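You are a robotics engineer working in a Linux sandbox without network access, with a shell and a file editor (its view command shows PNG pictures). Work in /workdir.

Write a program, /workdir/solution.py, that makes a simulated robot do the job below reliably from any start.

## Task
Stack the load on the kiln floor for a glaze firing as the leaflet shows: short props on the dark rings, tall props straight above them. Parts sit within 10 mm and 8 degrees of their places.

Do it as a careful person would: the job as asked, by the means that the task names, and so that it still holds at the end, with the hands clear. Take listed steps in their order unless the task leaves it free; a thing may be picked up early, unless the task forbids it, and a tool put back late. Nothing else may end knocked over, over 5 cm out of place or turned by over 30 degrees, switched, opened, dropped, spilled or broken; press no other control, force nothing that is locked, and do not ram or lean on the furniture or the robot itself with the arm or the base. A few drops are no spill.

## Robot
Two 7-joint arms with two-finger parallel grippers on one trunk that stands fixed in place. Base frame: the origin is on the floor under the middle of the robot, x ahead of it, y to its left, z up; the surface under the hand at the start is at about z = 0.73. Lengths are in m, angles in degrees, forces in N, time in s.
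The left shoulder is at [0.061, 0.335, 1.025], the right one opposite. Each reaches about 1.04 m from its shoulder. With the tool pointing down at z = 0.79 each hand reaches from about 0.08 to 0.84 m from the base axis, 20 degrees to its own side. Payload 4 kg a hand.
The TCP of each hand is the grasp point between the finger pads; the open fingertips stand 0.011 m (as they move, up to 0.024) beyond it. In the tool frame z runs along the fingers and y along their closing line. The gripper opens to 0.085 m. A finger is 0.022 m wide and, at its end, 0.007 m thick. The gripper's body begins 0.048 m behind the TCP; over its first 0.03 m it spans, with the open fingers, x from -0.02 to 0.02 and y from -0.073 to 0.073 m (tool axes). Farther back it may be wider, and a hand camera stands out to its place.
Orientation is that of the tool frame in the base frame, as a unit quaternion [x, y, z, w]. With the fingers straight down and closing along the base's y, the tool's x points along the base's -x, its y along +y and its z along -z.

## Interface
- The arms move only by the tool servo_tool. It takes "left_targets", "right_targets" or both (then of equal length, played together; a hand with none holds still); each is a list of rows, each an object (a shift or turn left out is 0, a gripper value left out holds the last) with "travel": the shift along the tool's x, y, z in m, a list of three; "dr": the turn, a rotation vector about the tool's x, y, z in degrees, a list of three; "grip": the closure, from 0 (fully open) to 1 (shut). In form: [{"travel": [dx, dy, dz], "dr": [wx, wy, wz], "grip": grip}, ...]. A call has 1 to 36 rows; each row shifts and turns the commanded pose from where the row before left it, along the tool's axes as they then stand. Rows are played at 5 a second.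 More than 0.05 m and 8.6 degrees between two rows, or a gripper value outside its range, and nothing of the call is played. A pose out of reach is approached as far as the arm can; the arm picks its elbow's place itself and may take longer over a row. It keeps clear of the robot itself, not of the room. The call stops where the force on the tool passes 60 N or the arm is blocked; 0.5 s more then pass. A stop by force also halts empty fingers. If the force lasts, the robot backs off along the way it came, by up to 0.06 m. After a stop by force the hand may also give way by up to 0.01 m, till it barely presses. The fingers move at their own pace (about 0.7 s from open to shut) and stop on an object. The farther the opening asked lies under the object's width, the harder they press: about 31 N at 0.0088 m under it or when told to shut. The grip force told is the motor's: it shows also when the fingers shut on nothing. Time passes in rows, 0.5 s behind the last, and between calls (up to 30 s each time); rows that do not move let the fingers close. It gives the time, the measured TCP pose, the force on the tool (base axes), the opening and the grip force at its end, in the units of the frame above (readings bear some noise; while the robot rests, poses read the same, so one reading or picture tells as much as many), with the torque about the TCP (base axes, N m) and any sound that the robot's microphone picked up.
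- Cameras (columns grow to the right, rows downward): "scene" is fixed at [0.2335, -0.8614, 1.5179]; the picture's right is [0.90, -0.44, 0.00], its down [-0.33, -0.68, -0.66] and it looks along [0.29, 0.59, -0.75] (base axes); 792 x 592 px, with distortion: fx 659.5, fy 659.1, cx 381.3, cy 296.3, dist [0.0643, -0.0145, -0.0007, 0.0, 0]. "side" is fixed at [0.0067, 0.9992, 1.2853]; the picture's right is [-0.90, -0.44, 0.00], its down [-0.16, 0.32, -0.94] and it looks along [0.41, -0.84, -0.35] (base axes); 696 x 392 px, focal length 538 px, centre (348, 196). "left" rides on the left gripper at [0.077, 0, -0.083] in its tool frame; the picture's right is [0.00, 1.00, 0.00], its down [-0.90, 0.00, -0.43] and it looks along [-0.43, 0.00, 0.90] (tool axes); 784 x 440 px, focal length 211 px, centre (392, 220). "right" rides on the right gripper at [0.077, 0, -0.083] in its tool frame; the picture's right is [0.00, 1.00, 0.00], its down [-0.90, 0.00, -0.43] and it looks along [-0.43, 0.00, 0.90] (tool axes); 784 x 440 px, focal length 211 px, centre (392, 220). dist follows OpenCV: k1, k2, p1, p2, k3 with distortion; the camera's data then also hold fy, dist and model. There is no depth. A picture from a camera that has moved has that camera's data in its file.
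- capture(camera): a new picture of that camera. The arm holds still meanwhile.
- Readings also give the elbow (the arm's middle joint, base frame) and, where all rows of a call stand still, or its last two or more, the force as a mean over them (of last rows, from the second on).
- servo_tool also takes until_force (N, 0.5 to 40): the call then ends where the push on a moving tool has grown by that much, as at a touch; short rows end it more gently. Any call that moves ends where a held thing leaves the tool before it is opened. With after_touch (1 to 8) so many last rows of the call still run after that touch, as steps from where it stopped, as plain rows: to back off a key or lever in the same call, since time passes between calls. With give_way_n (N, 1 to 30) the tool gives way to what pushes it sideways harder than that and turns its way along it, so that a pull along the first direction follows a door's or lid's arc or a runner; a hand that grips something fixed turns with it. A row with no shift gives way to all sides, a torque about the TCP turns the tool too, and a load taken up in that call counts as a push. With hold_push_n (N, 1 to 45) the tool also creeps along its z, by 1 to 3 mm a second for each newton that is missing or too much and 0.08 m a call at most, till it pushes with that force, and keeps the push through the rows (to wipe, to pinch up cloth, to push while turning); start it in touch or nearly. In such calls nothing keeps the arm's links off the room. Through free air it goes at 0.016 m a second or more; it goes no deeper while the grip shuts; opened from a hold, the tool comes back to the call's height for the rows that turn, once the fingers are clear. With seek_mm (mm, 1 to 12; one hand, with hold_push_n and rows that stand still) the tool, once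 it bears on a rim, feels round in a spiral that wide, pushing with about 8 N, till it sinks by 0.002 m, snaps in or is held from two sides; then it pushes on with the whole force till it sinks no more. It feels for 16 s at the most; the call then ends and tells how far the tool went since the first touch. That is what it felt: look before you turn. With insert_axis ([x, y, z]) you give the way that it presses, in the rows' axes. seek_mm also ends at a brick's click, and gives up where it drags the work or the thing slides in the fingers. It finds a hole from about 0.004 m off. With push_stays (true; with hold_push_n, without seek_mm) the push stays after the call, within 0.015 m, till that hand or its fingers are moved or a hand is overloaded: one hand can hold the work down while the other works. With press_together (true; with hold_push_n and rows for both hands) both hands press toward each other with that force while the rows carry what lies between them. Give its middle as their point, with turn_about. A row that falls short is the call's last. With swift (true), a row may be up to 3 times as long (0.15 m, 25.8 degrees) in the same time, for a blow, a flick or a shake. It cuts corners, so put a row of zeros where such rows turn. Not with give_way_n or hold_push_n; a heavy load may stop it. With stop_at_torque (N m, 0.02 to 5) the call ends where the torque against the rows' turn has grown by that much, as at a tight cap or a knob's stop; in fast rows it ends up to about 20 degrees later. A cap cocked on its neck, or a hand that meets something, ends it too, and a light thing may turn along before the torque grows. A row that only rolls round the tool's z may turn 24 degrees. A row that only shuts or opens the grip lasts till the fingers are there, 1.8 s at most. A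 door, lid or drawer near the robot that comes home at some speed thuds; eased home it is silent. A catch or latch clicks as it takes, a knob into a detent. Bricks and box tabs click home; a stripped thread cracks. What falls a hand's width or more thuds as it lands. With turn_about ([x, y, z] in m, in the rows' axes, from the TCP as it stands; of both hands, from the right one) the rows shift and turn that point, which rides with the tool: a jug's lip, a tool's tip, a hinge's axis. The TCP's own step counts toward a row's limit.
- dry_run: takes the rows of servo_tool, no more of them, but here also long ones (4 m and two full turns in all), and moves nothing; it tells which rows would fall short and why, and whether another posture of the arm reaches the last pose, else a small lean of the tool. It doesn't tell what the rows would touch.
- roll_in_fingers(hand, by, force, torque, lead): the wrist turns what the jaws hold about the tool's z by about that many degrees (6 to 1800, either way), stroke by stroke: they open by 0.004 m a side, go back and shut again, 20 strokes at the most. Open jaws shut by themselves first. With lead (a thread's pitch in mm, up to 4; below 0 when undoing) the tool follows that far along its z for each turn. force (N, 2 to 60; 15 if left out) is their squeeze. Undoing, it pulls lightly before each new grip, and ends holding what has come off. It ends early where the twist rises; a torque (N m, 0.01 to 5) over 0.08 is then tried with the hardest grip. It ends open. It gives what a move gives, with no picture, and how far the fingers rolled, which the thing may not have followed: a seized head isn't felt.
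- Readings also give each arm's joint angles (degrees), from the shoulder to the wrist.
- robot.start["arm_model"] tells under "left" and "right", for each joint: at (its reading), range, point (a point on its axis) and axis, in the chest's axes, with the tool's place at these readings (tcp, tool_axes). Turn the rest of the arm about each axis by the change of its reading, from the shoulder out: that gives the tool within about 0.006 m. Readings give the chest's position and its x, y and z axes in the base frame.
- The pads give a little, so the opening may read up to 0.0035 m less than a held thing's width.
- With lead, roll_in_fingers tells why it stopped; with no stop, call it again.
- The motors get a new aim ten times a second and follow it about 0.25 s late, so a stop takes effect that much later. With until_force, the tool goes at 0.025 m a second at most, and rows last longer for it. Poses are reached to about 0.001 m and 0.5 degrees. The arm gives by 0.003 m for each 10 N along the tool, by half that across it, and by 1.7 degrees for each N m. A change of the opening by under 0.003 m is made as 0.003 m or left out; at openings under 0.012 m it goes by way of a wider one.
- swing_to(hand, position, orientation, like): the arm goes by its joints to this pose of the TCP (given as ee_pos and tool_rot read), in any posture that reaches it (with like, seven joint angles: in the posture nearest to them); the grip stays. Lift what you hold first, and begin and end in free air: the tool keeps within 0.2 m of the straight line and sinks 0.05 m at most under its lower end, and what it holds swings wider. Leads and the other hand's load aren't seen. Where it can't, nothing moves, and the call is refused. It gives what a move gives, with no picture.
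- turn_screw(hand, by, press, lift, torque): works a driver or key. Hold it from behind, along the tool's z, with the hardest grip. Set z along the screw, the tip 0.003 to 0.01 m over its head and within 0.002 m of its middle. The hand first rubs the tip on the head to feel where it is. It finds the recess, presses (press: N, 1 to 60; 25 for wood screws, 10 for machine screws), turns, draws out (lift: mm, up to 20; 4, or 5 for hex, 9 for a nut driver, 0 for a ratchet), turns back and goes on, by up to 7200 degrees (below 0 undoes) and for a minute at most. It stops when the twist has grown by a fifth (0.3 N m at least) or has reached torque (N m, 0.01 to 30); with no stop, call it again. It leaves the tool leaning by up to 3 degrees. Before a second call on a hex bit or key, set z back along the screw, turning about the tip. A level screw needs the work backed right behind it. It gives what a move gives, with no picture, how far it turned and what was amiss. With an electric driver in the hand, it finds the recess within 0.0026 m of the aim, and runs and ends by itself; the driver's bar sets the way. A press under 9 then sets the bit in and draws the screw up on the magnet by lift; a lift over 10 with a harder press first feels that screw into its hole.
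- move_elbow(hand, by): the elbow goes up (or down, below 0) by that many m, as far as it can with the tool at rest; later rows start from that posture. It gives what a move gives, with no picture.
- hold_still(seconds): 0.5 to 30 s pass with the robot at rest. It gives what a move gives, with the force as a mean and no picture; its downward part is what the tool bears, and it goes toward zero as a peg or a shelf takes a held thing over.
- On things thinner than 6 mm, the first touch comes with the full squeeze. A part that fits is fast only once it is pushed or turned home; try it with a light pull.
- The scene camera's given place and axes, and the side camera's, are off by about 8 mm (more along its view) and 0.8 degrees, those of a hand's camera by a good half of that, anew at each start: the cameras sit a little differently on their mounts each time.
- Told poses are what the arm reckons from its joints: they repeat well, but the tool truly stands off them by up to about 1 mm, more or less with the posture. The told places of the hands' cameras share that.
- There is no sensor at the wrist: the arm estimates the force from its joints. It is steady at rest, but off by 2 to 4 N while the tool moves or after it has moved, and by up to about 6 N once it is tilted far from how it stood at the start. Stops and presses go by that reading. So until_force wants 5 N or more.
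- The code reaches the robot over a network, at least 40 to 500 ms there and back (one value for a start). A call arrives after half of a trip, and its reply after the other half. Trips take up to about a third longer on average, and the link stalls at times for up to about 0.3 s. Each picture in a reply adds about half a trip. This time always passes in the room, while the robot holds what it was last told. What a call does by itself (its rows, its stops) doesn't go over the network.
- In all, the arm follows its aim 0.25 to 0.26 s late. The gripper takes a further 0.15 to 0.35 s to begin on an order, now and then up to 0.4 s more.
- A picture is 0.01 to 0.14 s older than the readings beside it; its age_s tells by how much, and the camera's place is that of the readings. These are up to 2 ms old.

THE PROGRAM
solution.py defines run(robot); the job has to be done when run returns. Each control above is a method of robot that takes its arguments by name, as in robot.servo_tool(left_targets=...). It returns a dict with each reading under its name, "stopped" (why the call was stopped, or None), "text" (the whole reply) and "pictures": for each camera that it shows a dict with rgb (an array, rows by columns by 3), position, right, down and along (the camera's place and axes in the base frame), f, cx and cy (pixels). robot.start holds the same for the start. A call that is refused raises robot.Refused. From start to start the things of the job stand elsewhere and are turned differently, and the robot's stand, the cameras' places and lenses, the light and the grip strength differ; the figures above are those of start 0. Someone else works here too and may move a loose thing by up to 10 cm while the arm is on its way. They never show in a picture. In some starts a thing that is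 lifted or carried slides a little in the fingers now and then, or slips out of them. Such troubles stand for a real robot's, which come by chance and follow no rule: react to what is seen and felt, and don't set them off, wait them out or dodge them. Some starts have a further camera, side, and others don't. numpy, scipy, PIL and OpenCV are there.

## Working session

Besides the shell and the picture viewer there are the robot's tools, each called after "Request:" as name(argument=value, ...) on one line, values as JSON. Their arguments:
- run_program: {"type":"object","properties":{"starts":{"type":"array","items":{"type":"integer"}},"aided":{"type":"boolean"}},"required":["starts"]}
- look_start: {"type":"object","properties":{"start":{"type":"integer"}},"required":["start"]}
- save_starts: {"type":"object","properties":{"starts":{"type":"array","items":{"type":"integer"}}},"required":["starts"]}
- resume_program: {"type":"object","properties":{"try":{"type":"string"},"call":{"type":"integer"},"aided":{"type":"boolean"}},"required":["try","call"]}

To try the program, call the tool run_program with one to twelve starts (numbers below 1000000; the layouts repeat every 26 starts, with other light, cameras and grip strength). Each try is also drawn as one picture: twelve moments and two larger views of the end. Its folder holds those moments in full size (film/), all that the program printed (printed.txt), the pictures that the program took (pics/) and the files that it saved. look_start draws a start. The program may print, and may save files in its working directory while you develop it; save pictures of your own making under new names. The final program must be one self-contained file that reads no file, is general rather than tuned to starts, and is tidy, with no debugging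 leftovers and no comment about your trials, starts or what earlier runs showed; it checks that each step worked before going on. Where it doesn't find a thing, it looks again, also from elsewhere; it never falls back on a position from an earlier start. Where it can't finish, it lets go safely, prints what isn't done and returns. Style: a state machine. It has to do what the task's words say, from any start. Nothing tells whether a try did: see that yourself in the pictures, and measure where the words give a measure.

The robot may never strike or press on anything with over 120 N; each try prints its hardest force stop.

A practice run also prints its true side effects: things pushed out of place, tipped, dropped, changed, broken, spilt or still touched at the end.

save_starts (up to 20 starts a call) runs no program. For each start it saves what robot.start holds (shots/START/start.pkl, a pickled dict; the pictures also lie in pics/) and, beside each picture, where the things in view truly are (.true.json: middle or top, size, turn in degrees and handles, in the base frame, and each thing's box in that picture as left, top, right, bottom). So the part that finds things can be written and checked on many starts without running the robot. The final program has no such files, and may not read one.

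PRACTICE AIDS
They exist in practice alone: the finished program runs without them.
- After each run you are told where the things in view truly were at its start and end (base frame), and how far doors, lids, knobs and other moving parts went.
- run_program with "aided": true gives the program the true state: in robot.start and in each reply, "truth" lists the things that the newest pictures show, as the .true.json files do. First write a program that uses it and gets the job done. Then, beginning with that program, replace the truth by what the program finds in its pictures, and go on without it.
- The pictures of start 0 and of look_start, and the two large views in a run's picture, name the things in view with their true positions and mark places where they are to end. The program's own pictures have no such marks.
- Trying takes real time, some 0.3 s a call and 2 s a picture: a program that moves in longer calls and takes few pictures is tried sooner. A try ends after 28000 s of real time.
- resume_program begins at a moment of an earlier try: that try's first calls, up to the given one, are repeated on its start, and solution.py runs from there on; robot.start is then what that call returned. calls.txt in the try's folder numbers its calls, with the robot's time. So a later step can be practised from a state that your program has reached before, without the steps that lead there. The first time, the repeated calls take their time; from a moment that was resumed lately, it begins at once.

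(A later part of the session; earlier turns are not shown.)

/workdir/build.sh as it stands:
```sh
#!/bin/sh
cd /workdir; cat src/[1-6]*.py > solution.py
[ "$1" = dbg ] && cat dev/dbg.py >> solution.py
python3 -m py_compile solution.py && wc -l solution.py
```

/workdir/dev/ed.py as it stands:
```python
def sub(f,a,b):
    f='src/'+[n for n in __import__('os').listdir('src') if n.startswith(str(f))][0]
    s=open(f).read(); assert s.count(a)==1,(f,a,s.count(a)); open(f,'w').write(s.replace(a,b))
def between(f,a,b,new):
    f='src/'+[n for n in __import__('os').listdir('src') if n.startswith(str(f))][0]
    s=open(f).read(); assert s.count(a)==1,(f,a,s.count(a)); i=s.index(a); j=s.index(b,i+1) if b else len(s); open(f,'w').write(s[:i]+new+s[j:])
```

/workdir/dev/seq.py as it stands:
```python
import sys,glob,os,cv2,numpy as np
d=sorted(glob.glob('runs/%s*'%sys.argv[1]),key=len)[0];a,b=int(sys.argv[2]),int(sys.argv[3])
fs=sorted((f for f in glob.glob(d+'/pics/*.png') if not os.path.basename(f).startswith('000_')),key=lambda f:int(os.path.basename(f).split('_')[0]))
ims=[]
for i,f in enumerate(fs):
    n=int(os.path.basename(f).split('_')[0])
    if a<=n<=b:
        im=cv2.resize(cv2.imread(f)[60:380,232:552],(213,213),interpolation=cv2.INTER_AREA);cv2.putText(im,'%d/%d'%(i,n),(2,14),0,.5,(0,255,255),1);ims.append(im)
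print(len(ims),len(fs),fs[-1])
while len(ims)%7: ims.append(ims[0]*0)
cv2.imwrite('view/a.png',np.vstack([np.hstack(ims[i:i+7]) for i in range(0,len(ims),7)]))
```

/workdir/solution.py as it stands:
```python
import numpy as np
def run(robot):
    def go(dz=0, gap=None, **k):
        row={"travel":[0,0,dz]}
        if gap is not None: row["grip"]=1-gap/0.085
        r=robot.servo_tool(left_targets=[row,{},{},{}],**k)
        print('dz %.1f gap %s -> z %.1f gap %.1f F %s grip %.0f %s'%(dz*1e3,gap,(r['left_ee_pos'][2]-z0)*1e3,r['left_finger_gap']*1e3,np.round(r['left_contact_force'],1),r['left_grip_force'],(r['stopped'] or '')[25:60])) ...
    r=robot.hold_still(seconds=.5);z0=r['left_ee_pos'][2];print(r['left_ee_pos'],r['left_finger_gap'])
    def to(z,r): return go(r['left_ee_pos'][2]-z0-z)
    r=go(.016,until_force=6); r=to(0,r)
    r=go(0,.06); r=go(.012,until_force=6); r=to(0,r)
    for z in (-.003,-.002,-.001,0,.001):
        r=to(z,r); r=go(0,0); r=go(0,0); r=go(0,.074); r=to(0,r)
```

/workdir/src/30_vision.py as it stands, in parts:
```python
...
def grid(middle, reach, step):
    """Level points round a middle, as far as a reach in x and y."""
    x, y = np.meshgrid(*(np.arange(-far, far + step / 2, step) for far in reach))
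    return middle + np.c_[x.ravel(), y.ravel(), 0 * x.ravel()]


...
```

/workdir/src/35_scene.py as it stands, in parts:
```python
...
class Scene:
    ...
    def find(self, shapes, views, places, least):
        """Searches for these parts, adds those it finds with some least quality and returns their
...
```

```bash
cd /workdir; sed -n '/TEST DROP batt/,$p' runs/021_start65/log.txt | head -90 | cut -c1-190; python3 dev/seq.py 021_start65 205 262
```

```text
  TEST DROP batt [474.9,94.5,876.3]
  !! Halted test drop
RECOVER t=464 call 213
  grip 32 off plan [5.3,-45.7,-29.5] 0.5 then [0.0,0.0,0.0] 0.0
INSPECT t=467 call 215
    pic 79 call 217
    pic 80 call 219
    pic 81 call 221
      fit review batt q 0.84/0.88 shown 3.0 moved [0.0,0.0,-0.0] 0.0  err[-1.2,-1.6,-0.1] tilt 30/30 dyaw 0.0
      fit review salt dish q 0.76/1.00 shown 2.7 moved [0.1,0.2,-0.2] 0.8  err[-1.3,-1.2,0.1] tilt 1/0
      fit review salt dish q 0.39/0.00 shown 0.6 moved [-3.8,0.1,-1.8] 11.6  err[14.2,44.3,-1.5] tilt 12/0
      fit review cone pack q 0.61/0.87 shown 3.0 moved [-0.5,0.4,-0.1] 2.6  err[-0.9,-0.5,0.8] tilt 3/0 dyaw -0.5
      fit review short prop q 0.34/0.61 shown 2.8 moved [-2.8,-0.9,-0.2] 7.4  err[5.1,9.2,0.1] tilt 7/0
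      fit review short prop q 0.78/0.91 shown 3.0 moved [1.5,0.9,-0.9] 0.4  err[-1.0,-0.5,-0.5] tilt 0/0
INSPECT t=483 call 221
CHOOSE t=483 call 221
  plan short prop [416.9,105.2,805.4] tilt 0 left  [423.2,115.0,785.9] cost 2.7+0.9 lean 0/0 open 16/24 ease 29/29
APPROACH t=483 call 223
    pic 82 call 225
      fit recheck short prop q 0.55/0.92 shown 1.0 moved [0.0,0.0,0.0] 0.0  err[-0.1,-0.7,0.4] tilt 0/0
GRASP t=491 call 225
    pic 83 call 227
      fit grasp short prop q 0.70/0.91 shown 0.9 moved [0.8,-0.3,0.0] 0.0  err[0.8,-1.1,0.4] tilt 0/0
  grip 0 off plan [0.3,0.1,0.3] 0.3 then [-0.0,0.4,0.0] 0.7
  gap 26.0 of 26.0 q [36.0, 33.0, 6.0, 109.0, -4.0, 38.0, 2.0]
LIFT t=497 call 228
    pic 84 call 230
      fit measure_hold short prop q 0.58/0.85 shown 0.6 moved [0.1,0.3,-0.2] 0.0  err[0.8,-1.0,0.3] tilt 0/0
  hold expected err[0.6,-1.3,0.5] tilt 0/0 | change [0.0,0.0,0.0] 0 | now err[0.6,-1.3,0.5] tilt 0/0
CARRY t=498 call 230
  gap 26.0 of 26.0 q [39.0, 30.0, 12.0, 108.0, -9.0, 42.0, -22.0]
SET_DOWN t=502 call 231
    pic 85 call 232
      fit measure_hold short prop q 0.57/0.86 shown 0.6 moved [-0.0,-0.0,-4.1] 0.0  err[0.1,-0.9,0.9] tilt 0/1
  hold expected err[0.1,-0.9,5.0] tilt 0/1 | change [-0.0,-0.0,-4.1] 0 | now err[0.1,-0.9,0.9] tilt 0/1
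  grip 50 off plan [-0.4,-0.1,-0.2] 0.3 then [0.1,0.1,-0.1] 0.0
CHECK t=506 call 234
    pic 86 call 236
      fit recheck short prop q 0.67/0.90 shown 1.0 moved [-1.6,0.6,0.0] 0.0  err[-0.4,-0.4,0.4] tilt 0/0
INSPECT t=508 call 236
CHOOSE t=508 call 236
INSPECT t=508 call 236
    pic 87 call 238
    pic 88 call 240
    pic 89 call 242
      fit review salt dish q 0.84/0.90 shown 3.0 moved [0.1,-0.2,-0.1] 1.3  err[-1.3,-1.2,0.2] tilt 1/0
      fit review salt dish q 0.33/0.04 shown 0.9 moved [-3.2,-0.3,-0.4] 13.7  err[14.7,43.9,-0.1] tilt 14/0
      fit review cone pack q 0.66/0.84 shown 3.0 moved [-0.3,-0.3,-0.9] 0.4  err[-0.8,-0.7,0.0] tilt 0/0 dyaw -0.5
      fit review short prop q 0.81/0.81 shown 2.7 moved [-0.1,-0.4,-0.8] 0.7  err[-0.6,-0.9,-0.4] tilt 1/0
      fit review short prop q 0.81/0.94 shown 3.0 moved [-0.3,0.4,-1.1] 1.8  err[-0.6,-0.1,-0.7] tilt 2/0
      fit review short prop q 0.82/0.93 shown 3.0 moved [0.3,-0.4,-1.1] 0.4  err[-0.8,-0.8,-0.7] tilt 0/0
INSPECT t=524 call 242
CHOOSE t=524 call 242
  plan salt dish [498.9,106.2,797.3] tilt 0 left VIA [294.4,-12.7,740.9] cost 9.6+0.8 lean 0/0 open 24/24 ease 35/20
APPROACH t=524 call 244
    pic 90 call 246
      fit recheck salt dish q 0.27/0.00 shown 0.2 moved [-2.1,0.6,0.0] 0.0  err[15.8,44.8,0.3] tilt 0/0
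INSPECT t=532 call 246
    pic 91 call 248
    pic 92 call 250
    pic 93 call 252
      fit review batt q 0.83/0.87 shown 3.0 moved [-0.0,-0.0,0.0] 0.1  err[-1.2,-1.6,-0.1] tilt 30/30 dyaw 0.0
      fit review salt dish q 0.35/0.00 shown 0.6 moved [-4.1,-1.5,-0.8] 13.5  err[13.8,42.7,-0.5] tilt 13/0
      fit review cone pack q 0.64/0.77 shown 3.0 moved [-0.3,0.3,0.1] 3.4  err[-0.9,-0.6,1.0] tilt 3/0 dyaw -0.7
      fit review short prop q 0.76/0.94 shown 2.6 moved [-0.3,0.5,-0.7] 0.9  err[-0.7,-0.4,-0.3] tilt 1/0
      fit review short prop q 0.71/0.92 shown 3.0 moved [-0.1,0.5,-0.6] 0.3  err[-0.8,-0.3,-0.2] tilt 0/0
INSPECT t=548 call 252
CHOOSE t=548 call 252
  plan salt dish [498.9,106.2,797.3] tilt 0 left VIA [294.4,-12.7,740.9] cost 9.8+0.8 lean 0/0 open 24/24 ease 35/20
APPROACH t=548 call 254
    pic 94 call 256
      fit recheck salt dish q 0.30/0.00 shown 0.3 moved [-3.0,-0.7,0.0] 0.0  err[14.9,43.5,0.3] tilt 0/0
INSPECT t=556 call 256
    pic 95 call 258
    pic 96 call 260
    pic 97 call 262
      fit review batt q 0.83/0.88 shown 3.0 moved [-0.1,0.0,0.0] 0.1  err[-1.3,-1.6,-0.1] tilt 30/30 dyaw 0.0
      fit review salt dish q 0.33/0.00 shown 0.6 moved [-3.3,-2.3,1.4] 14.8  err[14.6,41.9,1.7] tilt 15/0
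      fit review cone pack q 0.65/0.79 shown 2.9 moved [-0.7,0.0,-0.2] 3.9  err[-1.2,-0.4,0.7] tilt 4/0 dyaw -0.4
      fit review short prop q 0.77/0.94 shown 2.6 moved [-0.4,0.2,-0.5] 0.6  err[-0.8,-0.4,-0.1] tilt 1/0
      fit review short prop q 0.72/0.93 shown 3.0 moved [-0.1,-0.0,-0.6] 0.6  err[-0.8,-0.3,-0.2] tilt 1/0
INSPECT t=571 call 262
CHOOSE t=571 call 262
  plan salt dish [498.9,106.2,797.3] tilt 0 left VIA [294.4,-12.7,740.9] cost 9.1+0.8 lean 0/0 open 24/24 ease 35/20
APPROACH t=571 call 264
    pic 98 call 266
      fit recheck salt dish q 0.29/0.00 shown 0.2 moved [-1.1,0.6,0.0] 0.0  err[16.8,44.8,0.3] tilt 0/0
INSPECT t=579 call 266
    pic 99 call 268
    pic 100 call 270
19 186 runs/021_start65/pics/537_left.png
```

```bash
cd /workdir; for s in 62 64; do grep -B22 -A3 "Halted stopped" runs/021_start$s/log.txt | grep -v "    pic" | cut -c1-330 | tail -18; echo ======; done
```

```text
GRASP t=997 call 536
      fit grasp lid q 0.53/1.00 shown 0.8 moved [0.3,0.6,0.0] 0.0 
  grip 0 off plan [0.5,0.1,0.1] 0.2 then [0.2,0.4,-0.7] 0.2
  gap 14.7 of 15.0 q [18.0, 40.0, -39.0, 70.0, 27.0, 63.0, -10.0]
LIFT t=1001 call 539
      fit measure_hold lid q 0.23/0.96 shown 0.5 moved [-0.1,0.1,2.6] 0.0 
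  hold expected | change [0.0,0.0,0.0] 0 | now
CARRY t=1003 call 541
  gap 14.7 of 15.0 q [18.0, 39.0, -39.0, 69.0, 26.0, 65.0, -10.0]
SET_DOWN t=1005 call 542
      fit measure_hold lid q 0.42/0.89 shown 0.5 moved [-0.0,0.0,0.4] 0.0 
  hold expected | change [0.0,0.0,0.0] 0 | now
      fit set_down jar q 0.71/0.98 shown 0.5 moved [0.6,-0.8,0.0] 0.0  err[0.9,-0.1,0.3] tilt 0/0
    call 544 servo_tool stopped: stopped in row 4 (right hand): the force on the tool changed by as much as was asked; the commanded pose now lies on the row's line, as far along as the tool got | ["right joints allow a turn about the tool's z of: [210.0, -210.0]", "stopped in row 4 (right hand): the force on the tool changed by
  short by [0.3,0.4,5.2] 0.3 [18.0, 39.0, -38.0, 71.0, 26.0, 62.0, -10.0] ["right joints allow a turn about the tool's z of: [210.0, -210.0]", "stopped in row 4 (right hand): the force on the tool changed by as much as was asked; the commanded pose now lies on the row's line, as far along as the tool got"] force [-0.3, -0.2, 1.1
  !! Halted stopped in row 4 (right hand): the force on the tool changed by as much as was asked; the commanded pose now lies on the row's line, as far along as the tool got
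RECOVER t=1007 call 544
      fit measure_hold lid q 0.26/0.96 shown 0.5 moved [-0.1,0.1,-1.6] 0.0 
======
GRASP t=952 call 478
      fit grasp lid q 0.31/1.00 shown 0.8 moved [-0.6,-1.3,0.0] 0.0 
  grip 0 off plan [0.0,-0.0,0.4] 0.3 then [0.0,-0.0,-0.5] 0.2
  gap 14.9 of 15.0 q [37.0, 43.0, 6.0, 54.0, -4.0, 84.0, 58.0]
LIFT t=957 call 481
      fit measure_hold lid q 0.52/1.00 shown 0.5 moved [0.5,0.0,-1.1] 0.0 
  hold expected | change [0.0,0.0,0.0] 0 | now
CARRY t=958 call 483
  gap 14.9 of 15.0 q [37.0, 42.0, 6.0, 53.0, -4.0, 86.0, 58.0]
SET_DOWN t=961 call 484
      fit measure_hold lid q 0.51/1.00 shown 0.5 moved [0.2,0.0,-1.0] 0.0 
  hold expected | change [0.0,0.0,0.0] 0 | now
      fit set_down jar q 0.63/0.99 shown 0.7 moved [-0.0,0.2,0.0] 0.0  err[0.8,1.0,0.4] tilt 0/0
    call 486 servo_tool stopped: stopped in row 3 (right hand): the force on the tool changed by as much as was asked; the commanded pose now lies on the row's line, as far along as the tool got | ["right joints allow a turn about the tool's z of: [260.0, -130.0]", "stopped in row 3 (right hand): the force on the tool changed by
  short by [-0.1,0.3,5.2] 0.3 [37.0, 42.0, 6.0, 55.0, -4.0, 83.0, 58.0] ["right joints allow a turn about the tool's z of: [260.0, -130.0]", "stopped in row 3 (right hand): the force on the tool changed by as much as was asked; the commanded pose now lies on the row's line, as far along as the tool got"] force [-1.7, -4.0, 4.2]
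  !! Halted stopped in row 3 (right hand): the force on the tool changed by as much as was asked; the commanded pose now lies on the row's line, as far along as the tool got
RECOVER t=964 call 486
      fit measure_hold lid q 0.50/1.00 shown 0.5 moved [0.2,0.0,-0.5] 0.0 
======
```

View /workdir/view/a.png

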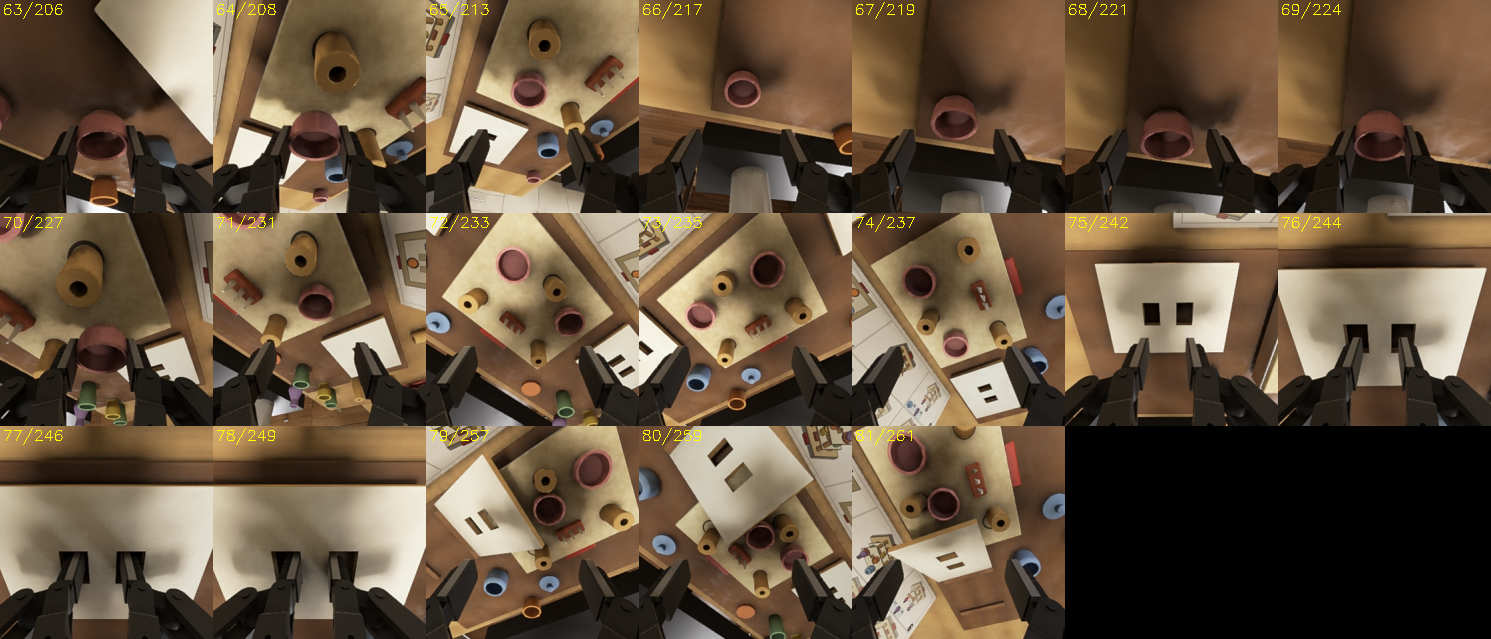

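```bash
cd /workdir; cp -r src /tmp/src_022; python3 - <<'E'
exec(open('dev/ed.py').read())
sub(60,'''        if sighting.shown < 1.2:
            return
        if sighting.quality < 0.6:''','''        if sighting.shown < 1.2:
            if sighting.quality < 0.35:
                self.look_elsewhere(thing, views)
            self.confirmed.add(thing)
            return
        if sighting.quality < 0.6:''')
sub(60,'''    def search(self, point, views, least):''','''    def look_elsewhere(self, thing, views):
        """Searches for a part whose last known place is hidden. It is left there unless it turns up."""
        self.scene.parts.remove(thing)
        if not self.scene.find([thing.shape], views, grid(thing.middle, (0.11, 0.11), 0.003), CLEARLY_SEEN):
            self.scene.parts.append(thing)

    def search(self, point, views, least):''')
sub(60,'view.arm is arm]) > 0.3:','view.arm is arm]) > 0.22:')
sub(60,'"""Notes a part as seen from close by. Where','"""Notes a part as looked at from close by. Where')
E
grep -h "calibrate " runs/0{18,21}_*/log.txt | sort | uniq -c; ./build.sh dbg
```

```text
      7   calibrate 0.06
      5   calibrate 0.07
     11   calibrate 0.08
      5   calibrate 0.09
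      5   calibrate 0.10
      4   calibrate 0.11
      2   calibrate 0.12
      1   calibrate 0.13
1882 solution.py
```

```bash
cd /workdir; python3 - <<'E'
exec(open('dev/ed.py').read())
sub(60,'view.arm is arm]) > 0.22:','view.arm is arm]) > 0.2 + 0.04 * attempt:')
E
./build.sh dbg
```

```text
1882 solution.py
```

Request:
run_program(starts=[65,69,68,112,70,71,72,73], aided=true)

```text
start 65: the program ran to its end; ended at 555 s after 225 calls; force stops 0; side effects: none; picture: runs/024_start65/film.png
truly, at the start (base frame, m): kiln floor middle [0.463, 0.05, 0.761], turned -90.0 degrees; short kiln prop middle [0.439, 0.479, 0.743], turned -180.0 degrees; short kiln prop middle [0.382, 0.449, 0.76], turned 42.0 degrees; short kiln prop middle [0.282, 0.292, 0.76], turned 176.0 degrees; vented kiln batt middle [0.505, 0.305, 0.751], turned -90.0 degrees; tall kiln prop middle [0.528, -0.392, 0.761], turned -5.0 degrees; tall kiln prop middle [0.439, -0.325, 0.77], turned -27.0 degrees; tall kiln prop middle [0.641, -0.224, 0.743], turned -94.0 degrees; vented kiln batt middle [0.505, -0.205, 0.751], turned -90.0 degrees; salt dish middle [0.318, 0.412, 0.752], turned 179.0 degrees; small tumbler middle [0.421, -0.417, 0.755], turned 3.0 degrees; salt dish middle [0.38, 0.325, 0.752], turned -90.0 degrees; small tumbler middle [0.34, -0.199, 0.764], turned 52.0 degrees; cone pack middle [0.269, -0.007, 0.756], turned -151.0 degrees; egg cup middle [0.342, -0.312, 0.76], turned -21.0 degrees; little jar middle [0.38, 0.24, 0.76], turned -90.0 degrees
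truly, at the end (base frame, m): kiln floor middle [0.463, 0.05, 0.761], turned -90.0 degrees; short kiln prop middle [0.518, 0.051, 0.805], turned 19.0 degrees; short kiln prop middle [0.423, -0.015, 0.805], turned -92.0 degrees; short kiln prop middle [0.424, 0.116, 0.805], turned -154.0 degrees; vented kiln batt middle [0.505, 0.305, 0.751], turned -90.0 degrees; tall kiln prop middle [0.528, -0.392, 0.761], turned -5.0 degrees; tall kiln prop middle [0.439, -0.325, 0.77], turned -27.0 degrees; tall kiln prop middle [0.641, -0.224, 0.743], turned -94.0 degrees; vented kiln batt middle [0.505, -0.205, 0.751], turned -90.0 degrees; salt dish middle [0.318, 0.412, 0.752], turned 180.0 degrees; small tumbler middle [0.421, -0.417, 0.755], turned 3.0 degrees; salt dish middle [0.38, 0.325, 0.752], turned -90.0 degrees; small tumbler middle [0.34, -0.199, 0.764], turned 52.0 degrees; cone pack middle [0.328, 0.022, 0.758], turned -29.0 degrees; egg cup middle [0.342, -0.312, 0.76], turned -21.0 degrees; little jar middle [0.38, 0.24, 0.76], turned -90.0 degrees
test drop cone pack
Halted in CARRY: test drop
Can't go on: too many tries at finding cone pack
Not done: step 3 cone pack, step 3 salt dish, step 3 salt dish, step 4 batt, step 5 tall prop, step 5 tall prop, step 5 tall prop, step 6 egg cup, step 6 tumbler, step 6 tumbler, step 7 batt, step 8 cup, step 8 disc, step 8 jar, step 9 vase, step 9 lid
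t 555 calls 225 pics 91 real 320 cpu 34 mem 303

start 69: the program ran to its end; ended at 331 s after 156 calls; force stops 0; side effects: none; picture: runs/024_start69/film.png
truly, at the start (base frame, m): kiln floor middle [0.413, 0.05, 0.761], turned -90.0 degrees; short kiln prop middle [0.212, 0.403, 0.76], turned 119.0 degrees; short kiln prop middle [0.27, 0.37, 0.76], turned -146.0 degrees; short kiln prop middle [0.25, 0.29, 0.76], turned -90.0 degrees; vented kiln batt middle [0.455, 0.305, 0.751], turned -90.0 degrees; tall kiln prop middle [0.338, -0.399, 0.761], turned 134.0 degrees; tall kiln prop middle [0.257, -0.407, 0.761], turned 170.0 degrees; tall kiln prop middle [0.411, -0.404, 0.761], turned -94.0 degrees; vented kiln batt middle [0.455, -0.205, 0.751], turned -90.0 degrees; salt dish middle [0.318, 0.429, 0.752], turned 76.0 degrees; small tumbler middle [0.33, -0.305, 0.764], turned -90.0 degrees; salt dish middle [0.391, 0.43, 0.752], turned 77.0 degrees; small tumbler middle [0.35, -0.239, 0.764], turned 125.0 degrees; cone pack middle [0.225, 0.233, 0.756], turned -31.0 degrees; egg cup middle [0.347, -0.158, 0.76], turned -97.0 degrees; little jar middle [0.33, 0.24, 0.76], turned -90.0 degrees
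truly, at the end (base frame, m): kiln floor middle [0.413, 0.05, 0.761], turned -90.0 degrees; short kiln prop middle [0.468, 0.05, 0.805], turned 0.0 degrees; short kiln prop middle [0.374, -0.015, 0.805], turned 48.0 degrees; short kiln prop middle [0.374, 0.116, 0.805], turned -121.0 degrees; vented kiln batt middle [0.455, 0.305, 0.751], turned -90.0 degrees; tall kiln prop middle [0.338, -0.399, 0.761], turned 134.0 degrees; tall kiln prop middle [0.257, -0.407, 0.761], turned 170.0 degrees; tall kiln prop middle [0.411, -0.404, 0.761], turned -94.0 degrees; vented kiln batt middle [0.455, -0.205, 0.751], turned -90.0 degrees; salt dish middle [0.318, 0.429, 0.752], turned 76.0 degrees; small tumbler middle [0.33, -0.305, 0.764], turned -90.0 degrees; salt dish middle [0.391, 0.43, 0.752], turned 77.0 degrees; small tumbler middle [0.35, -0.239, 0.764], turned 125.0 degrees; cone pack middle [0.3, 0.173, 0.756], turned 142.0 degrees; egg cup middle [0.347, -0.158, 0.76], turned -97.0 degrees; little jar middle [0.33, 0.24, 0.76], turned -90.0 degrees
test drop cone pack
Halted in CARRY: test drop
Can't go on: no way to get the cone pack into its place
Halted in FINISH: the right arm fell short
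Not done: step 3 cone pack, step 3 salt dish, step 3 salt dish, step 4 batt, step 5 tall prop, step 5 tall prop, step 5 tall prop, step 6 egg cup, step 6 tumbler, step 6 tumbler, step 7 batt, step 8 cup, step 8 disc, step 8 jar, step 9 vase, step 9 lid
t 331 calls 156 pics 58 real 217 cpu 31 mem 303

start 68: the program ran to its end; ended at 1006 s after 477 calls; force stops 0; side effects: none; picture: runs/024_start68/film.png
truly, at the start (base frame, m): kiln floor middle [0.463, 0.0, 0.761], turned -90.0 degrees; short kiln prop middle [0.507, 0.381, 0.76], turned 173.0 degrees; short kiln prop middle [0.263, 0.312, 0.76], turned -8.0 degrees; short kiln prop middle [0.3, 0.24, 0.76], turned -90.0 degrees; vented kiln batt middle [0.505, 0.255, 0.751], turned -90.0 degrees; tall kiln prop middle [0.302, -0.316, 0.77], turned -152.0 degrees; tall kiln prop middle [0.373, -0.498, 0.761], turned -16.0 degrees; tall kiln prop middle [0.285, -0.256, 0.77], turned 83.0 degrees; vented kiln batt middle [0.505, -0.255, 0.751], turned -90.0 degrees; salt dish middle [0.434, 0.397, 0.752], turned -39.0 degrees; small tumbler middle [0.388, -0.204, 0.764], turned -62.0 degrees; salt dish middle [0.355, 0.282, 0.752], turned 68.0 degrees; small tumbler middle [0.561, -0.428, 0.749], turned 3.0 degrees; cone pack middle [0.315, 0.186, 0.756], turned 82.0 degrees; egg cup middle [0.454, -0.474, 0.751], turned 26.0 degrees; little jar middle [0.38, 0.19, 0.76], turned -90.0 degrees
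truly, at the end (base frame, m): kiln floor middle [0.463, 0.0, 0.761], turned -90.0 degrees; short kiln prop middle [0.519, 0.0, 0.805], turned 123.0 degrees; short kiln prop middle [0.423, -0.065, 0.805], turned -175.0 degrees; short kiln prop middle [0.423, 0.067, 0.805], turned 119.0 degrees; vented kiln batt middle [0.47, 0.0, 0.83], turned -91.0 degrees; tall kiln prop middle [0.424, -0.065, 0.866], turned 117.0 degrees; tall kiln prop middle [0.519, 0.0, 0.866], turned -168.0 degrees; tall kiln prop middle [0.425, 0.066, 0.866], turned 21.0 degrees; vented kiln batt middle [0.471, 0.0, 0.901], turned -90.0 degrees; salt dish middle [0.499, -0.058, 0.797], turned 65.0 degrees; small tumbler middle [0.5, 0.057, 0.86], turned -136.0 degrees; salt dish middle [0.499, 0.059, 0.797], turned 115.0 degrees; small tumbler middle [0.498, -0.056, 0.86], turned 62.0 degrees; cone pack middle [0.429, 0.0, 0.801], turned -91.0 degrees; egg cup middle [0.429, 0.0, 0.856], turned -17.0 degrees; little jar middle [0.498, 0.059, 0.927], turned -15.0 degrees
test drop short prop
Halted in CARRY: test drop
test drop tall prop
Halted in CARRY: test drop
The load is stacked.
t 1006 calls 477 pics 167 real 564 cpu 52 mem 303

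start 112: the program ran to its end; ended at 823 s after 451 calls; force stops 0; side effects: none; picture: runs/024_start112/film.png
truly, at the start (base frame, m): kiln floor middle [0.563, 0.1, 0.761], turned -90.0 degrees; short kiln prop middle [0.459, 0.483, 0.76], turned 39.0 degrees; short kiln prop middle [0.377, 0.414, 0.76], turned 43.0 degrees; short kiln prop middle [0.37, 0.338, 0.76], turned -23.0 degrees; vented kiln batt middle [0.605, 0.355, 0.751], turned -90.0 degrees; tall kiln prop middle [0.484, -0.195, 0.77], turned 177.0 degrees; tall kiln prop middle [0.497, -0.077, 0.77], turned 180.0 degrees; tall kiln prop middle [0.497, -0.129, 0.77], turned -140.0 degrees; vented kiln batt middle [0.605, -0.155, 0.751], turned -90.0 degrees; salt dish middle [0.581, 0.509, 0.749], turned 108.0 degrees; small tumbler middle [0.405, -0.361, 0.755], turned -123.0 degrees; salt dish middle [0.462, 0.394, 0.752], turned -128.0 degrees; small tumbler middle [0.496, -0.393, 0.755], turned 136.0 degrees; cone pack middle [0.447, 0.314, 0.756], turned 12.0 degrees; egg cup middle [0.516, -0.284, 0.76], turned 76.0 degrees; little jar middle [0.497, 0.251, 0.76], turned -93.0 degrees
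truly, at the end (base frame, m): kiln floor middle [0.563, 0.1, 0.761], turned -90.0 degrees; short kiln prop middle [0.617, 0.099, 0.805], turned -53.0 degrees; short kiln prop middle [0.524, 0.034, 0.805], turned -90.0 degrees; short kiln prop middle [0.524, 0.167, 0.805], turned -99.0 degrees; vented kiln batt middle [0.57, 0.1, 0.901], turned -90.0 degrees; tall kiln prop middle [0.619, 0.1, 0.866], turned 106.0 degrees; tall kiln prop middle [0.525, 0.166, 0.866], turned 150.0 degrees; tall kiln prop middle [0.524, 0.034, 0.866], turned -139.0 degrees; vented kiln batt middle [0.572, 0.101, 0.83], turned 90.0 degrees; salt dish middle [0.599, 0.042, 0.797], turned 60.0 degrees; small tumbler middle [0.599, 0.158, 0.86], turned -166.0 degrees; salt dish middle [0.598, 0.157, 0.797], turned -164.0 degrees; small tumbler middle [0.598, 0.042, 0.86], turned -120.0 degrees; cone pack middle [0.529, 0.1, 0.801], turned -90.0 degrees; egg cup middle [0.529, 0.101, 0.856], turned -165.0 degrees; little jar middle [0.599, 0.158, 0.927], turned 45.0 degrees
test drop salt dish
Halted in CARRY: test drop
test drop tall prop
Halted in CARRY: test drop
The load is stacked.
t 822 calls 451 pics 159 real 504 cpu 46 mem 302

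start 70: the program ran to its end; ended at 1059 s after 547 calls; force stops 0; side effects: none; picture: runs/024_start70/film.png
truly, at the start (base frame, m): kiln floor middle [0.413, -0.05, 0.761], turned -90.0 degrees; short kiln prop middle [0.209, 0.24, 0.76], turned 163.0 degrees; short kiln prop middle [0.248, 0.313, 0.76], turned -67.0 degrees; short kiln prop middle [0.25, 0.19, 0.76], turned -90.0 degrees; vented kiln batt middle [0.455, 0.205, 0.751], turned -90.0 degrees; tall kiln prop middle [0.34, -0.578, 0.761], turned -53.0 degrees; tall kiln prop middle [0.459, -0.484, 0.761], turned 89.0 degrees; tall kiln prop middle [0.28, -0.32, 0.77], turned -20.0 degrees; vented kiln batt middle [0.455, -0.305, 0.751], turned -90.0 degrees; salt dish middle [0.372, 0.337, 0.752], turned -155.0 degrees; small tumbler middle [0.343, -0.352, 0.764], turned 81.0 degrees; salt dish middle [0.33, 0.225, 0.752], turned -90.0 degrees; small tumbler middle [0.41, -0.437, 0.764], turned 178.0 degrees; cone pack middle [0.321, 0.089, 0.756], turned -8.0 degrees; egg cup middle [0.26, -0.4, 0.76], turned 178.0 degrees; little jar middle [0.33, 0.14, 0.76], turned -90.0 degrees
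truly, at the end (base frame, m): kiln floor middle [0.413, -0.05, 0.761], turned -90.0 degrees; short kiln prop middle [0.374, -0.116, 0.805], turned 76.0 degrees; short kiln prop middle [0.467, -0.051, 0.805], turned -157.0 degrees; short kiln prop middle [0.374, 0.017, 0.805], turned 46.0 degrees; vented kiln batt middle [0.421, -0.05, 0.83], turned -90.0 degrees; tall kiln prop middle [0.469, -0.052, 0.866], turned 122.0 degrees; tall kiln prop middle [0.374, -0.116, 0.866], turned -88.0 degrees; tall kiln prop middle [0.374, 0.016, 0.866], turned 55.0 degrees; vented kiln batt middle [0.421, -0.05, 0.901], turned -90.0 degrees; salt dish middle [0.45, -0.108, 0.797], turned -96.0 degrees; small tumbler middle [0.451, 0.007, 0.86], turned 10.0 degrees; salt dish middle [0.449, 0.006, 0.797], turned -45.0 degrees; small tumbler middle [0.447, -0.109, 0.86], turned -106.0 degrees; cone pack middle [0.38, -0.05, 0.801], turned -90.0 degrees; egg cup middle [0.378, -0.051, 0.856], turned -61.0 degrees; little jar middle [0.448, 0.007, 0.927], turned -120.0 degrees
Halted in GRASP: the cone pack isn't between the fingers
test drop tumbler
Halted in CARRY: test drop
test drop vase
Halted in CARRY: test drop
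Halted in APPROACH: the right arm fell short
The load is stacked.
t 1058 calls 547 pics 191 real 643 cpu 71 mem 303

start 71: the program ran to its end; ended at 780 s after 414 calls; force stops 0; side effects: none; picture: runs/024_start71/film.png
truly, at the start (base frame, m): kiln floor middle [0.572, 0.158, 0.761], turned 178.0 degrees; short kiln prop middle [0.415, 0.539, 0.743], turned -174.0 degrees; short kiln prop middle [0.597, 0.486, 0.76], turned 9.0 degrees; short kiln prop middle [0.398, 0.344, 0.76], turned -89.0 degrees; vented kiln batt middle [0.603, 0.362, 0.751], turned -89.0 degrees; tall kiln prop middle [0.605, -0.266, 0.77], turned 61.0 degrees; tall kiln prop middle [0.406, -0.394, 0.761], turned 22.0 degrees; tall kiln prop middle [0.472, -0.154, 0.77], turned -81.0 degrees; vented kiln batt middle [0.61, -0.148, 0.751], turned -89.0 degrees; salt dish middle [0.491, 0.46, 0.752], turned -58.0 degrees; small tumbler middle [0.449, -0.258, 0.764], turned -161.0 degrees; salt dish middle [0.361, 0.397, 0.752], turned 87.0 degrees; small tumbler middle [0.524, -0.389, 0.755], turned 37.0 degrees; cone pack middle [0.384, 0.289, 0.756], turned -53.0 degrees; egg cup middle [0.465, -0.072, 0.76], turned -50.0 degrees; little jar middle [0.484, 0.338, 0.76], turned -85.0 degrees
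truly, at the end (base frame, m): kiln floor middle [0.572, 0.158, 0.761], turned 178.0 degrees; short kiln prop middle [0.57, 0.102, 0.805], turned 92.0 degrees; short kiln prop middle [0.507, 0.201, 0.805], turned -22.0 degrees; short kiln prop middle [0.638, 0.194, 0.805], turned 75.0 degrees; vented kiln batt middle [0.572, 0.15, 0.83], turned -2.0 degrees; tall kiln prop middle [0.507, 0.199, 0.866], turned 18.0 degrees; tall kiln prop middle [0.57, 0.103, 0.866], turned -57.0 degrees; tall kiln prop middle [0.639, 0.196, 0.866], turned -53.0 degrees; vented kiln batt middle [0.572, 0.15, 0.901], turned 178.0 degrees; salt dish middle [0.629, 0.121, 0.797], turned 53.0 degrees; small tumbler middle [0.628, 0.12, 0.86], turned -43.0 degrees; salt dish middle [0.513, 0.124, 0.797], turned 43.0 degrees; small tumbler middle [0.513, 0.123, 0.86], turned -98.0 degrees; cone pack middle [0.573, 0.192, 0.801], turned 178.0 degrees; egg cup middle [0.573, 0.191, 0.856], turned 99.0 degrees; little jar middle [0.709, 0.123, 0.76], turned 71.0 degrees
Halted in CARRY: stopped in row 25 (left hand): the held thing left the tool; the commanded pose is now the measured one
test drop jar
Halted in CARRY: test drop
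test drop jar
Halted in CARRY: test drop
Can't go on: no way to get the jar into its place
Not done: step 8 jar, step 9 vase, step 9 lid
t 780 calls 414 pics 147 real 475 cpu 51 mem 302

start 72: the program ran to its end; ended at 883 s after 457 calls; force stops 0; side effects: none; picture: runs/024_start72/film.png
truly, at the start (base frame, m): kiln floor middle [0.516, 0.089, 0.761], turned -176.0 degrees; short kiln prop middle [0.344, 0.539, 0.743], turned 4.0 degrees; short kiln prop middle [0.35, 0.4, 0.76], turned -90.0 degrees; short kiln prop middle [0.425, 0.342, 0.76], turned -156.0 degrees; vented kiln batt middle [0.555, 0.355, 0.751], turned -90.0 degrees; tall kiln prop middle [0.388, -0.105, 0.77], turned -82.0 degrees; tall kiln prop middle [0.35, -0.2, 0.77], turned -90.0 degrees; tall kiln prop middle [0.422, -0.274, 0.77], turned 178.0 degrees; vented kiln batt middle [0.555, -0.155, 0.751], turned -90.0 degrees; salt dish middle [0.457, 0.508, 0.75], turned 131.0 degrees; small tumbler middle [0.346, -0.379, 0.755], turned -106.0 degrees; salt dish middle [0.436, 0.405, 0.752], turned 71.0 degrees; small tumbler middle [0.496, -0.374, 0.755], turned 25.0 degrees; cone pack middle [0.368, 0.279, 0.756], turned 162.0 degrees; egg cup middle [0.331, -0.11, 0.76], turned 123.0 degrees; little jar middle [0.445, 0.259, 0.76], turned 155.0 degrees
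truly, at the end (base frame, m): kiln floor middle [0.516, 0.089, 0.761], turned -176.0 degrees; short kiln prop middle [0.516, 0.034, 0.805], turned -120.0 degrees; short kiln prop middle [0.449, 0.122, 0.805], turned 174.0 degrees; short kiln prop middle [0.579, 0.13, 0.805], turned 29.0 degrees; vented kiln batt middle [0.516, 0.083, 0.901], turned 3.0 degrees; tall kiln prop middle [0.577, 0.132, 0.866], turned 13.0 degrees; tall kiln prop middle [0.446, 0.123, 0.866], turned -145.0 degrees; tall kiln prop middle [0.52, 0.034, 0.866], turned 1.0 degrees; vented kiln batt middle [0.515, 0.081, 0.83], turned 4.0 degrees; salt dish middle [0.459, 0.049, 0.797], turned -172.0 degrees; small tumbler middle [0.459, 0.05, 0.86], turned 48.0 degrees; salt dish middle [0.575, 0.058, 0.797], turned 119.0 degrees; small tumbler middle [0.576, 0.057, 0.86], turned 7.0 degrees; cone pack middle [0.513, 0.122, 0.801], turned -177.0 degrees; egg cup middle [0.512, 0.124, 0.856], turned -23.0 degrees; little jar middle [0.577, 0.056, 0.927], turned -125.0 degrees
test drop short prop
Halted in CARRY: test drop
test drop tumbler
Halted in CARRY: test drop
The load is stacked.
t 883 calls 457 pics 161 real 532 cpu 48 mem 295

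start 73: the program ran to its end; ended at 825 s after 456 calls; force stops 0; side effects: none; picture: runs/024_start73/film.png
truly, at the start (base frame, m): kiln floor middle [0.463, 0.1, 0.761], turned -90.0 degrees; short kiln prop middle [0.443, 0.537, 0.743], turned 178.0 degrees; short kiln prop middle [0.319, 0.408, 0.76], turned 68.0 degrees; short kiln prop middle [0.3, 0.34, 0.76], turned -90.0 degrees; vented kiln batt middle [0.505, 0.355, 0.751], turned -90.0 degrees; tall kiln prop middle [0.397, -0.358, 0.761], turned -109.0 degrees; tall kiln prop middle [0.324, -0.161, 0.77], turned -101.0 degrees; tall kiln prop middle [0.464, -0.348, 0.761], turned -102.0 degrees; vented kiln batt middle [0.505, -0.155, 0.751], turned -90.0 degrees; salt dish middle [0.277, 0.495, 0.752], turned 160.0 degrees; small tumbler middle [0.305, -0.228, 0.764], turned -68.0 degrees; salt dish middle [0.38, 0.375, 0.752], turned -90.0 degrees; small tumbler middle [0.38, -0.18, 0.764], turned -90.0 degrees; cone pack middle [0.297, 0.289, 0.756], turned -15.0 degrees; egg cup middle [0.38, -0.105, 0.76], turned -90.0 degrees; little jar middle [0.38, 0.29, 0.76], turned -90.0 degrees
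truly, at the end (base frame, m): kiln floor middle [0.463, 0.1, 0.761], turned -90.0 degrees; short kiln prop middle [0.52, 0.101, 0.805], turned 40.0 degrees; short kiln prop middle [0.424, 0.034, 0.805], turned -37.0 degrees; short kiln prop middle [0.424, 0.166, 0.805], turned 165.0 degrees; vented kiln batt middle [0.472, 0.1, 0.901], turned -90.0 degrees; tall kiln prop middle [0.519, 0.1, 0.866], turned 161.0 degrees; tall kiln prop middle [0.425, 0.166, 0.866], turned -87.0 degrees; tall kiln prop middle [0.424, 0.034, 0.866], turned -100.0 degrees; vented kiln batt middle [0.471, 0.1, 0.83], turned 90.0 degrees; salt dish middle [0.499, 0.042, 0.797], turned -170.0 degrees; small tumbler middle [0.5, 0.041, 0.86], turned -173.0 degrees; salt dish middle [0.499, 0.158, 0.797], turned 165.0 degrees; small tumbler middle [0.501, 0.156, 0.86], turned -180.0 degrees; cone pack middle [0.429, 0.1, 0.801], turned -90.0 degrees; egg cup middle [0.43, 0.1, 0.856], turned -150.0 degrees; little jar middle [0.499, 0.158, 0.927], turned 120.0 degrees
test drop tall prop
Halted in CARRY: test drop
test drop disc
Halted in CARRY: test drop
The load is stacked.
t 825 calls 456 pics 160 real 496 cpu 48 mem 302
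```

```bash
cd /workdir; for s in 65 69; do sed -n '/TEST DROP/,$p' runs/024_start$s/log.txt | grep -v "fit measure_hold" | head -48 | cut -c1-200; echo =====; done; sed -n '/TEST DROP jar/,$p' runs/024_start71/log.txt | grep -v "fit measure_hold\|    pic\|fit recheck" | tail -32 | cut -c1-200;  python3 dev/seq.py 024_start65 150 200
```

```text
  TEST DROP cone pack [359.4,22.0,840.4]
  !! Halted test drop
RECOVER t=343 call 140
  grip 68 off plan [-78.1,26.9,-8.7] 27.8 then [0.0,0.0,0.0] 0.0
INSPECT t=347 call 142
    pic 52 call 144
    pic 53 call 146
    pic 54 call 148
      fit review short prop q 0.84/0.96 shown 2.9 moved [0.5,1.0,-1.2] 0.3  err[-1.2,-1.2,-0.8] tilt 0/0
  missing ['cone pack']
INSPECT t=362 call 148
  missing ['cone pack']
SURVEY t=362 call 148
    pic 55 call 150
    pic 56 call 152
    pic 57 call 154
    pic 58 call 156
    pic 59 call 158
    pic 60 call 160
    pic 61 call 163
    pic 62 call 165
    pic 63 call 167
    pic 64 call 169
    pic 65 call 171
    pic 66 call 173
  missing ['cone pack']
INSPECT t=424 call 173
  missing ['cone pack']
SURVEY t=424 call 173
    pic 67 call 175
    pic 68 call 177
    pic 69 call 179
    pic 70 call 181
    pic 71 call 183
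    pic 72 call 185
    pic 73 call 188
    pic 74 call 190
    pic 75 call 192
    pic 76 call 194
    pic 77 call 196
    pic 78 call 198
  missing ['cone pack']
INSPECT t=481 call 198
  missing ['cone pack']
CHOOSE t=481 call 198
SURVEY t=481 call 198
    pic 79 call 200
    pic 80 call 202
=====
  TEST DROP cone pack [315.6,123.0,875.8]
  !! Halted test drop
RECOVER t=280 call 130
  grip 68 off plan [-62.0,-72.2,-64.6] 23.4 then [0.0,0.0,0.0] 0.2
INSPECT t=284 call 132
    pic 49 call 134
    pic 50 call 136
    pic 51 call 138
      fit <genexpr> cone pack q 0.66/0.93 shown 3.0 moved [0.0,0.0,0.0] 0.0  err[-1.9,-0.5,0.9] tilt 0/0 dyaw -1.5
      fit <genexpr> cone pack q 0.53/0.93 shown 3.0 moved [-0.2,-0.0,0.0] 0.2  err[-2.1,-0.6,0.9] tilt 0/0 dyaw 178.3
      fit review lid q 0.84/1.00 shown 2.8 moved [-0.2,-0.7,0.7] 0.6 
      fit review cup q 0.83/0.98 shown 2.8 moved [-0.6,-0.7,0.4] 0.5 
      fit review cone pack q 0.66/0.93 shown 3.0 moved [0.1,0.1,-0.9] 2.1  err[-1.8,-0.5,0.0] tilt 2/0 dyaw -1.1
      fit <genexpr> cone pack q 0.66/0.93 shown 3.0 moved [0.0,-0.0,0.0] 0.0  err[-1.9,-0.5,0.9] tilt 0/0 dyaw -1.5
      fit <genexpr> cone pack q 0.53/0.93 shown 3.0 moved [-0.2,-0.0,0.0] 0.0  err[-2.1,-0.5,0.9] tilt 0/0 dyaw 178.5
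      fit review short prop q 0.75/0.95 shown 3.0 moved [0.4,-0.1,-1.6] 1.6  err[-0.7,0.1,-1.2] tilt 2/0
INSPECT t=299 call 138
CHOOSE t=299 call 138
  plan lid [253.4,145.3,753.1] tilt 0 right VIA [274.6,-54.5,740.9] cost 1.5+2.1 lean 0/0 open 24/24 ease 34/14
APPROACH t=299 call 140
    pic 52 call 142
      fit recheck lid q 0.74/1.00 shown 1.0 moved [0.2,-0.2,0.0] 0.0 
    pic 53 call 144
      fit recheck lid q 0.78/1.00 shown 0.9 moved [-0.1,-0.0,0.0] 0.0 
GRASP t=308 call 144
    pic 54 call 146
      fit grasp lid q 0.74/1.00 shown 0.8 moved [0.3,0.2,0.0] 0.0 
  grip 0 off plan [-0.2,-0.3,0.0] 0.4 then [0.1,0.0,-0.3] 0.1
  gap 14.8 of 15.0 q [62.0, 46.0, -10.0, 92.0, 10.0, 43.0, -16.0]
LIFT t=313 call 147
    pic 55 call 149
  hold expected | change [0.0,0.0,0.0] 0 | now
CARRY t=314 call 149
  gap 14.8 of 15.0 q [26.0, 35.0, -35.0, 123.0, 36.0, 34.0, 77.0]
SET_DOWN t=320 call 150
    pic 56 call 151
  hold expected | change [-0.2,-0.6,-2.6] 0 | now
  grip 39 off plan [0.2,-0.9,-0.0] 0.4 then [-0.1,0.1,0.0] 0.0
CHECK t=324 call 153
    pic 57 call 155
      fit recheck lid q 0.82/1.00 shown 1.0 moved [-0.7,-1.0,0.0] 0.0 
INSPECT t=326 call 155
CHOOSE t=326 call 155
  !! Stuck no way to get the cone pack into its place
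FINISH t=326 call 155
    call 156 servo_tool stopped: None | ['right hand out of reach, approached as far as the arm can: row 13 (row 13: joint 4 at its end (1 is at the shoulder); short by 0.019 m and 5.0 degrees)', "rig
  short by [41.2,257.0,-244.9] 73.1 [-36.0, 14.0, -61.0, 145.0, 24.0, 30.0, 58.0] ['right hand out of reach, approached as far as the arm can: row 13 (row 13: joint 4 at its end (1 is at the shoulder)
  !! Halted the right arm fell short
=====
    call 399 servo_tool stopped: None | ["left joints allow a turn about the tool's z of: [130.0, -260.0]", 'heard: thud']
  grip 72 off plan [1.7,-17.9,-25.2] 1.5 then [0.1,-0.1,0.0] 0.0
INSPECT t=741 call 400
      fit review batt q 0.75/0.83 shown 2.7 moved [0.3,-0.1,-0.0] 0.6  err[1.0,-0.5,1.1] tilt 1/0 dyaw 0.0
      fit review cup q 0.84/0.86 shown 2.5 moved [-0.1,0.0,-0.4] 0.6 
  missing ['jar']
INSPECT t=752 call 406
      fit <genexpr> jar q 0.71/0.59 shown 2.8 moved [-2.5,0.1,3.6] 10.1  err[-3.0,-1.0,2.7] tilt 107/120
      fit <genexpr> jar q 0.61/0.58 shown 2.7 moved [-2.0,-0.0,3.9] 9.8  err[-2.5,-1.1,3.0] tilt 74/120
      fit review jar q 0.72/0.57 shown 2.5 moved [-0.7,0.1,1.1] 4.9  err[-3.8,-0.9,3.8] tilt 112/120
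      fit <genexpr> jar q 0.72/0.57 shown 2.5 moved [-0.0,0.0,0.0] 0.1  err[-3.8,-0.9,3.9] tilt 112/120
      fit <genexpr> jar q 0.65/0.34 shown 2.4 moved [1.1,0.1,-1.3] 13.7  err[-2.7,-0.8,2.5] tilt 54/120
INSPECT t=764 call 412
CHOOSE t=764 call 412
  !! Stuck no way to get the jar into its place
FINISH t=764 call 412
END short prop [0.4,1.4,0.0] 0.0
END short prop [-0.5,-2.1,0.0] 0.0
END short prop [-0.2,0.9,0.0] 0.0
END cone pack [-0.2,0.4,0.0] 0.0
END salt dish [-0.1,-0.4,0.0] 0.0
END salt dish [0.5,-0.4,0.0] 0.0
END batt [0.1,0.4,0.0] 0.0
END tall prop [0.6,-0.6,0.0] 0.0
END tall prop [0.9,0.3,0.0] 0.0
END tall prop [0.7,0.6,0.0] 0.0
END egg cup [0.5,0.9,0.0] 0.0
END tumbler [1.6,0.9,0.0] 0.0
END tumbler [0.3,0.6,0.0] 0.0
END batt [-0.5,-0.1,0.0] 0.0
END cup [-0.6,-1.1,0.0] 0.0
END disc [-3.6,-0.6,0.0] 0.0
16 91 runs/024_start65/pics/265_right.png
```

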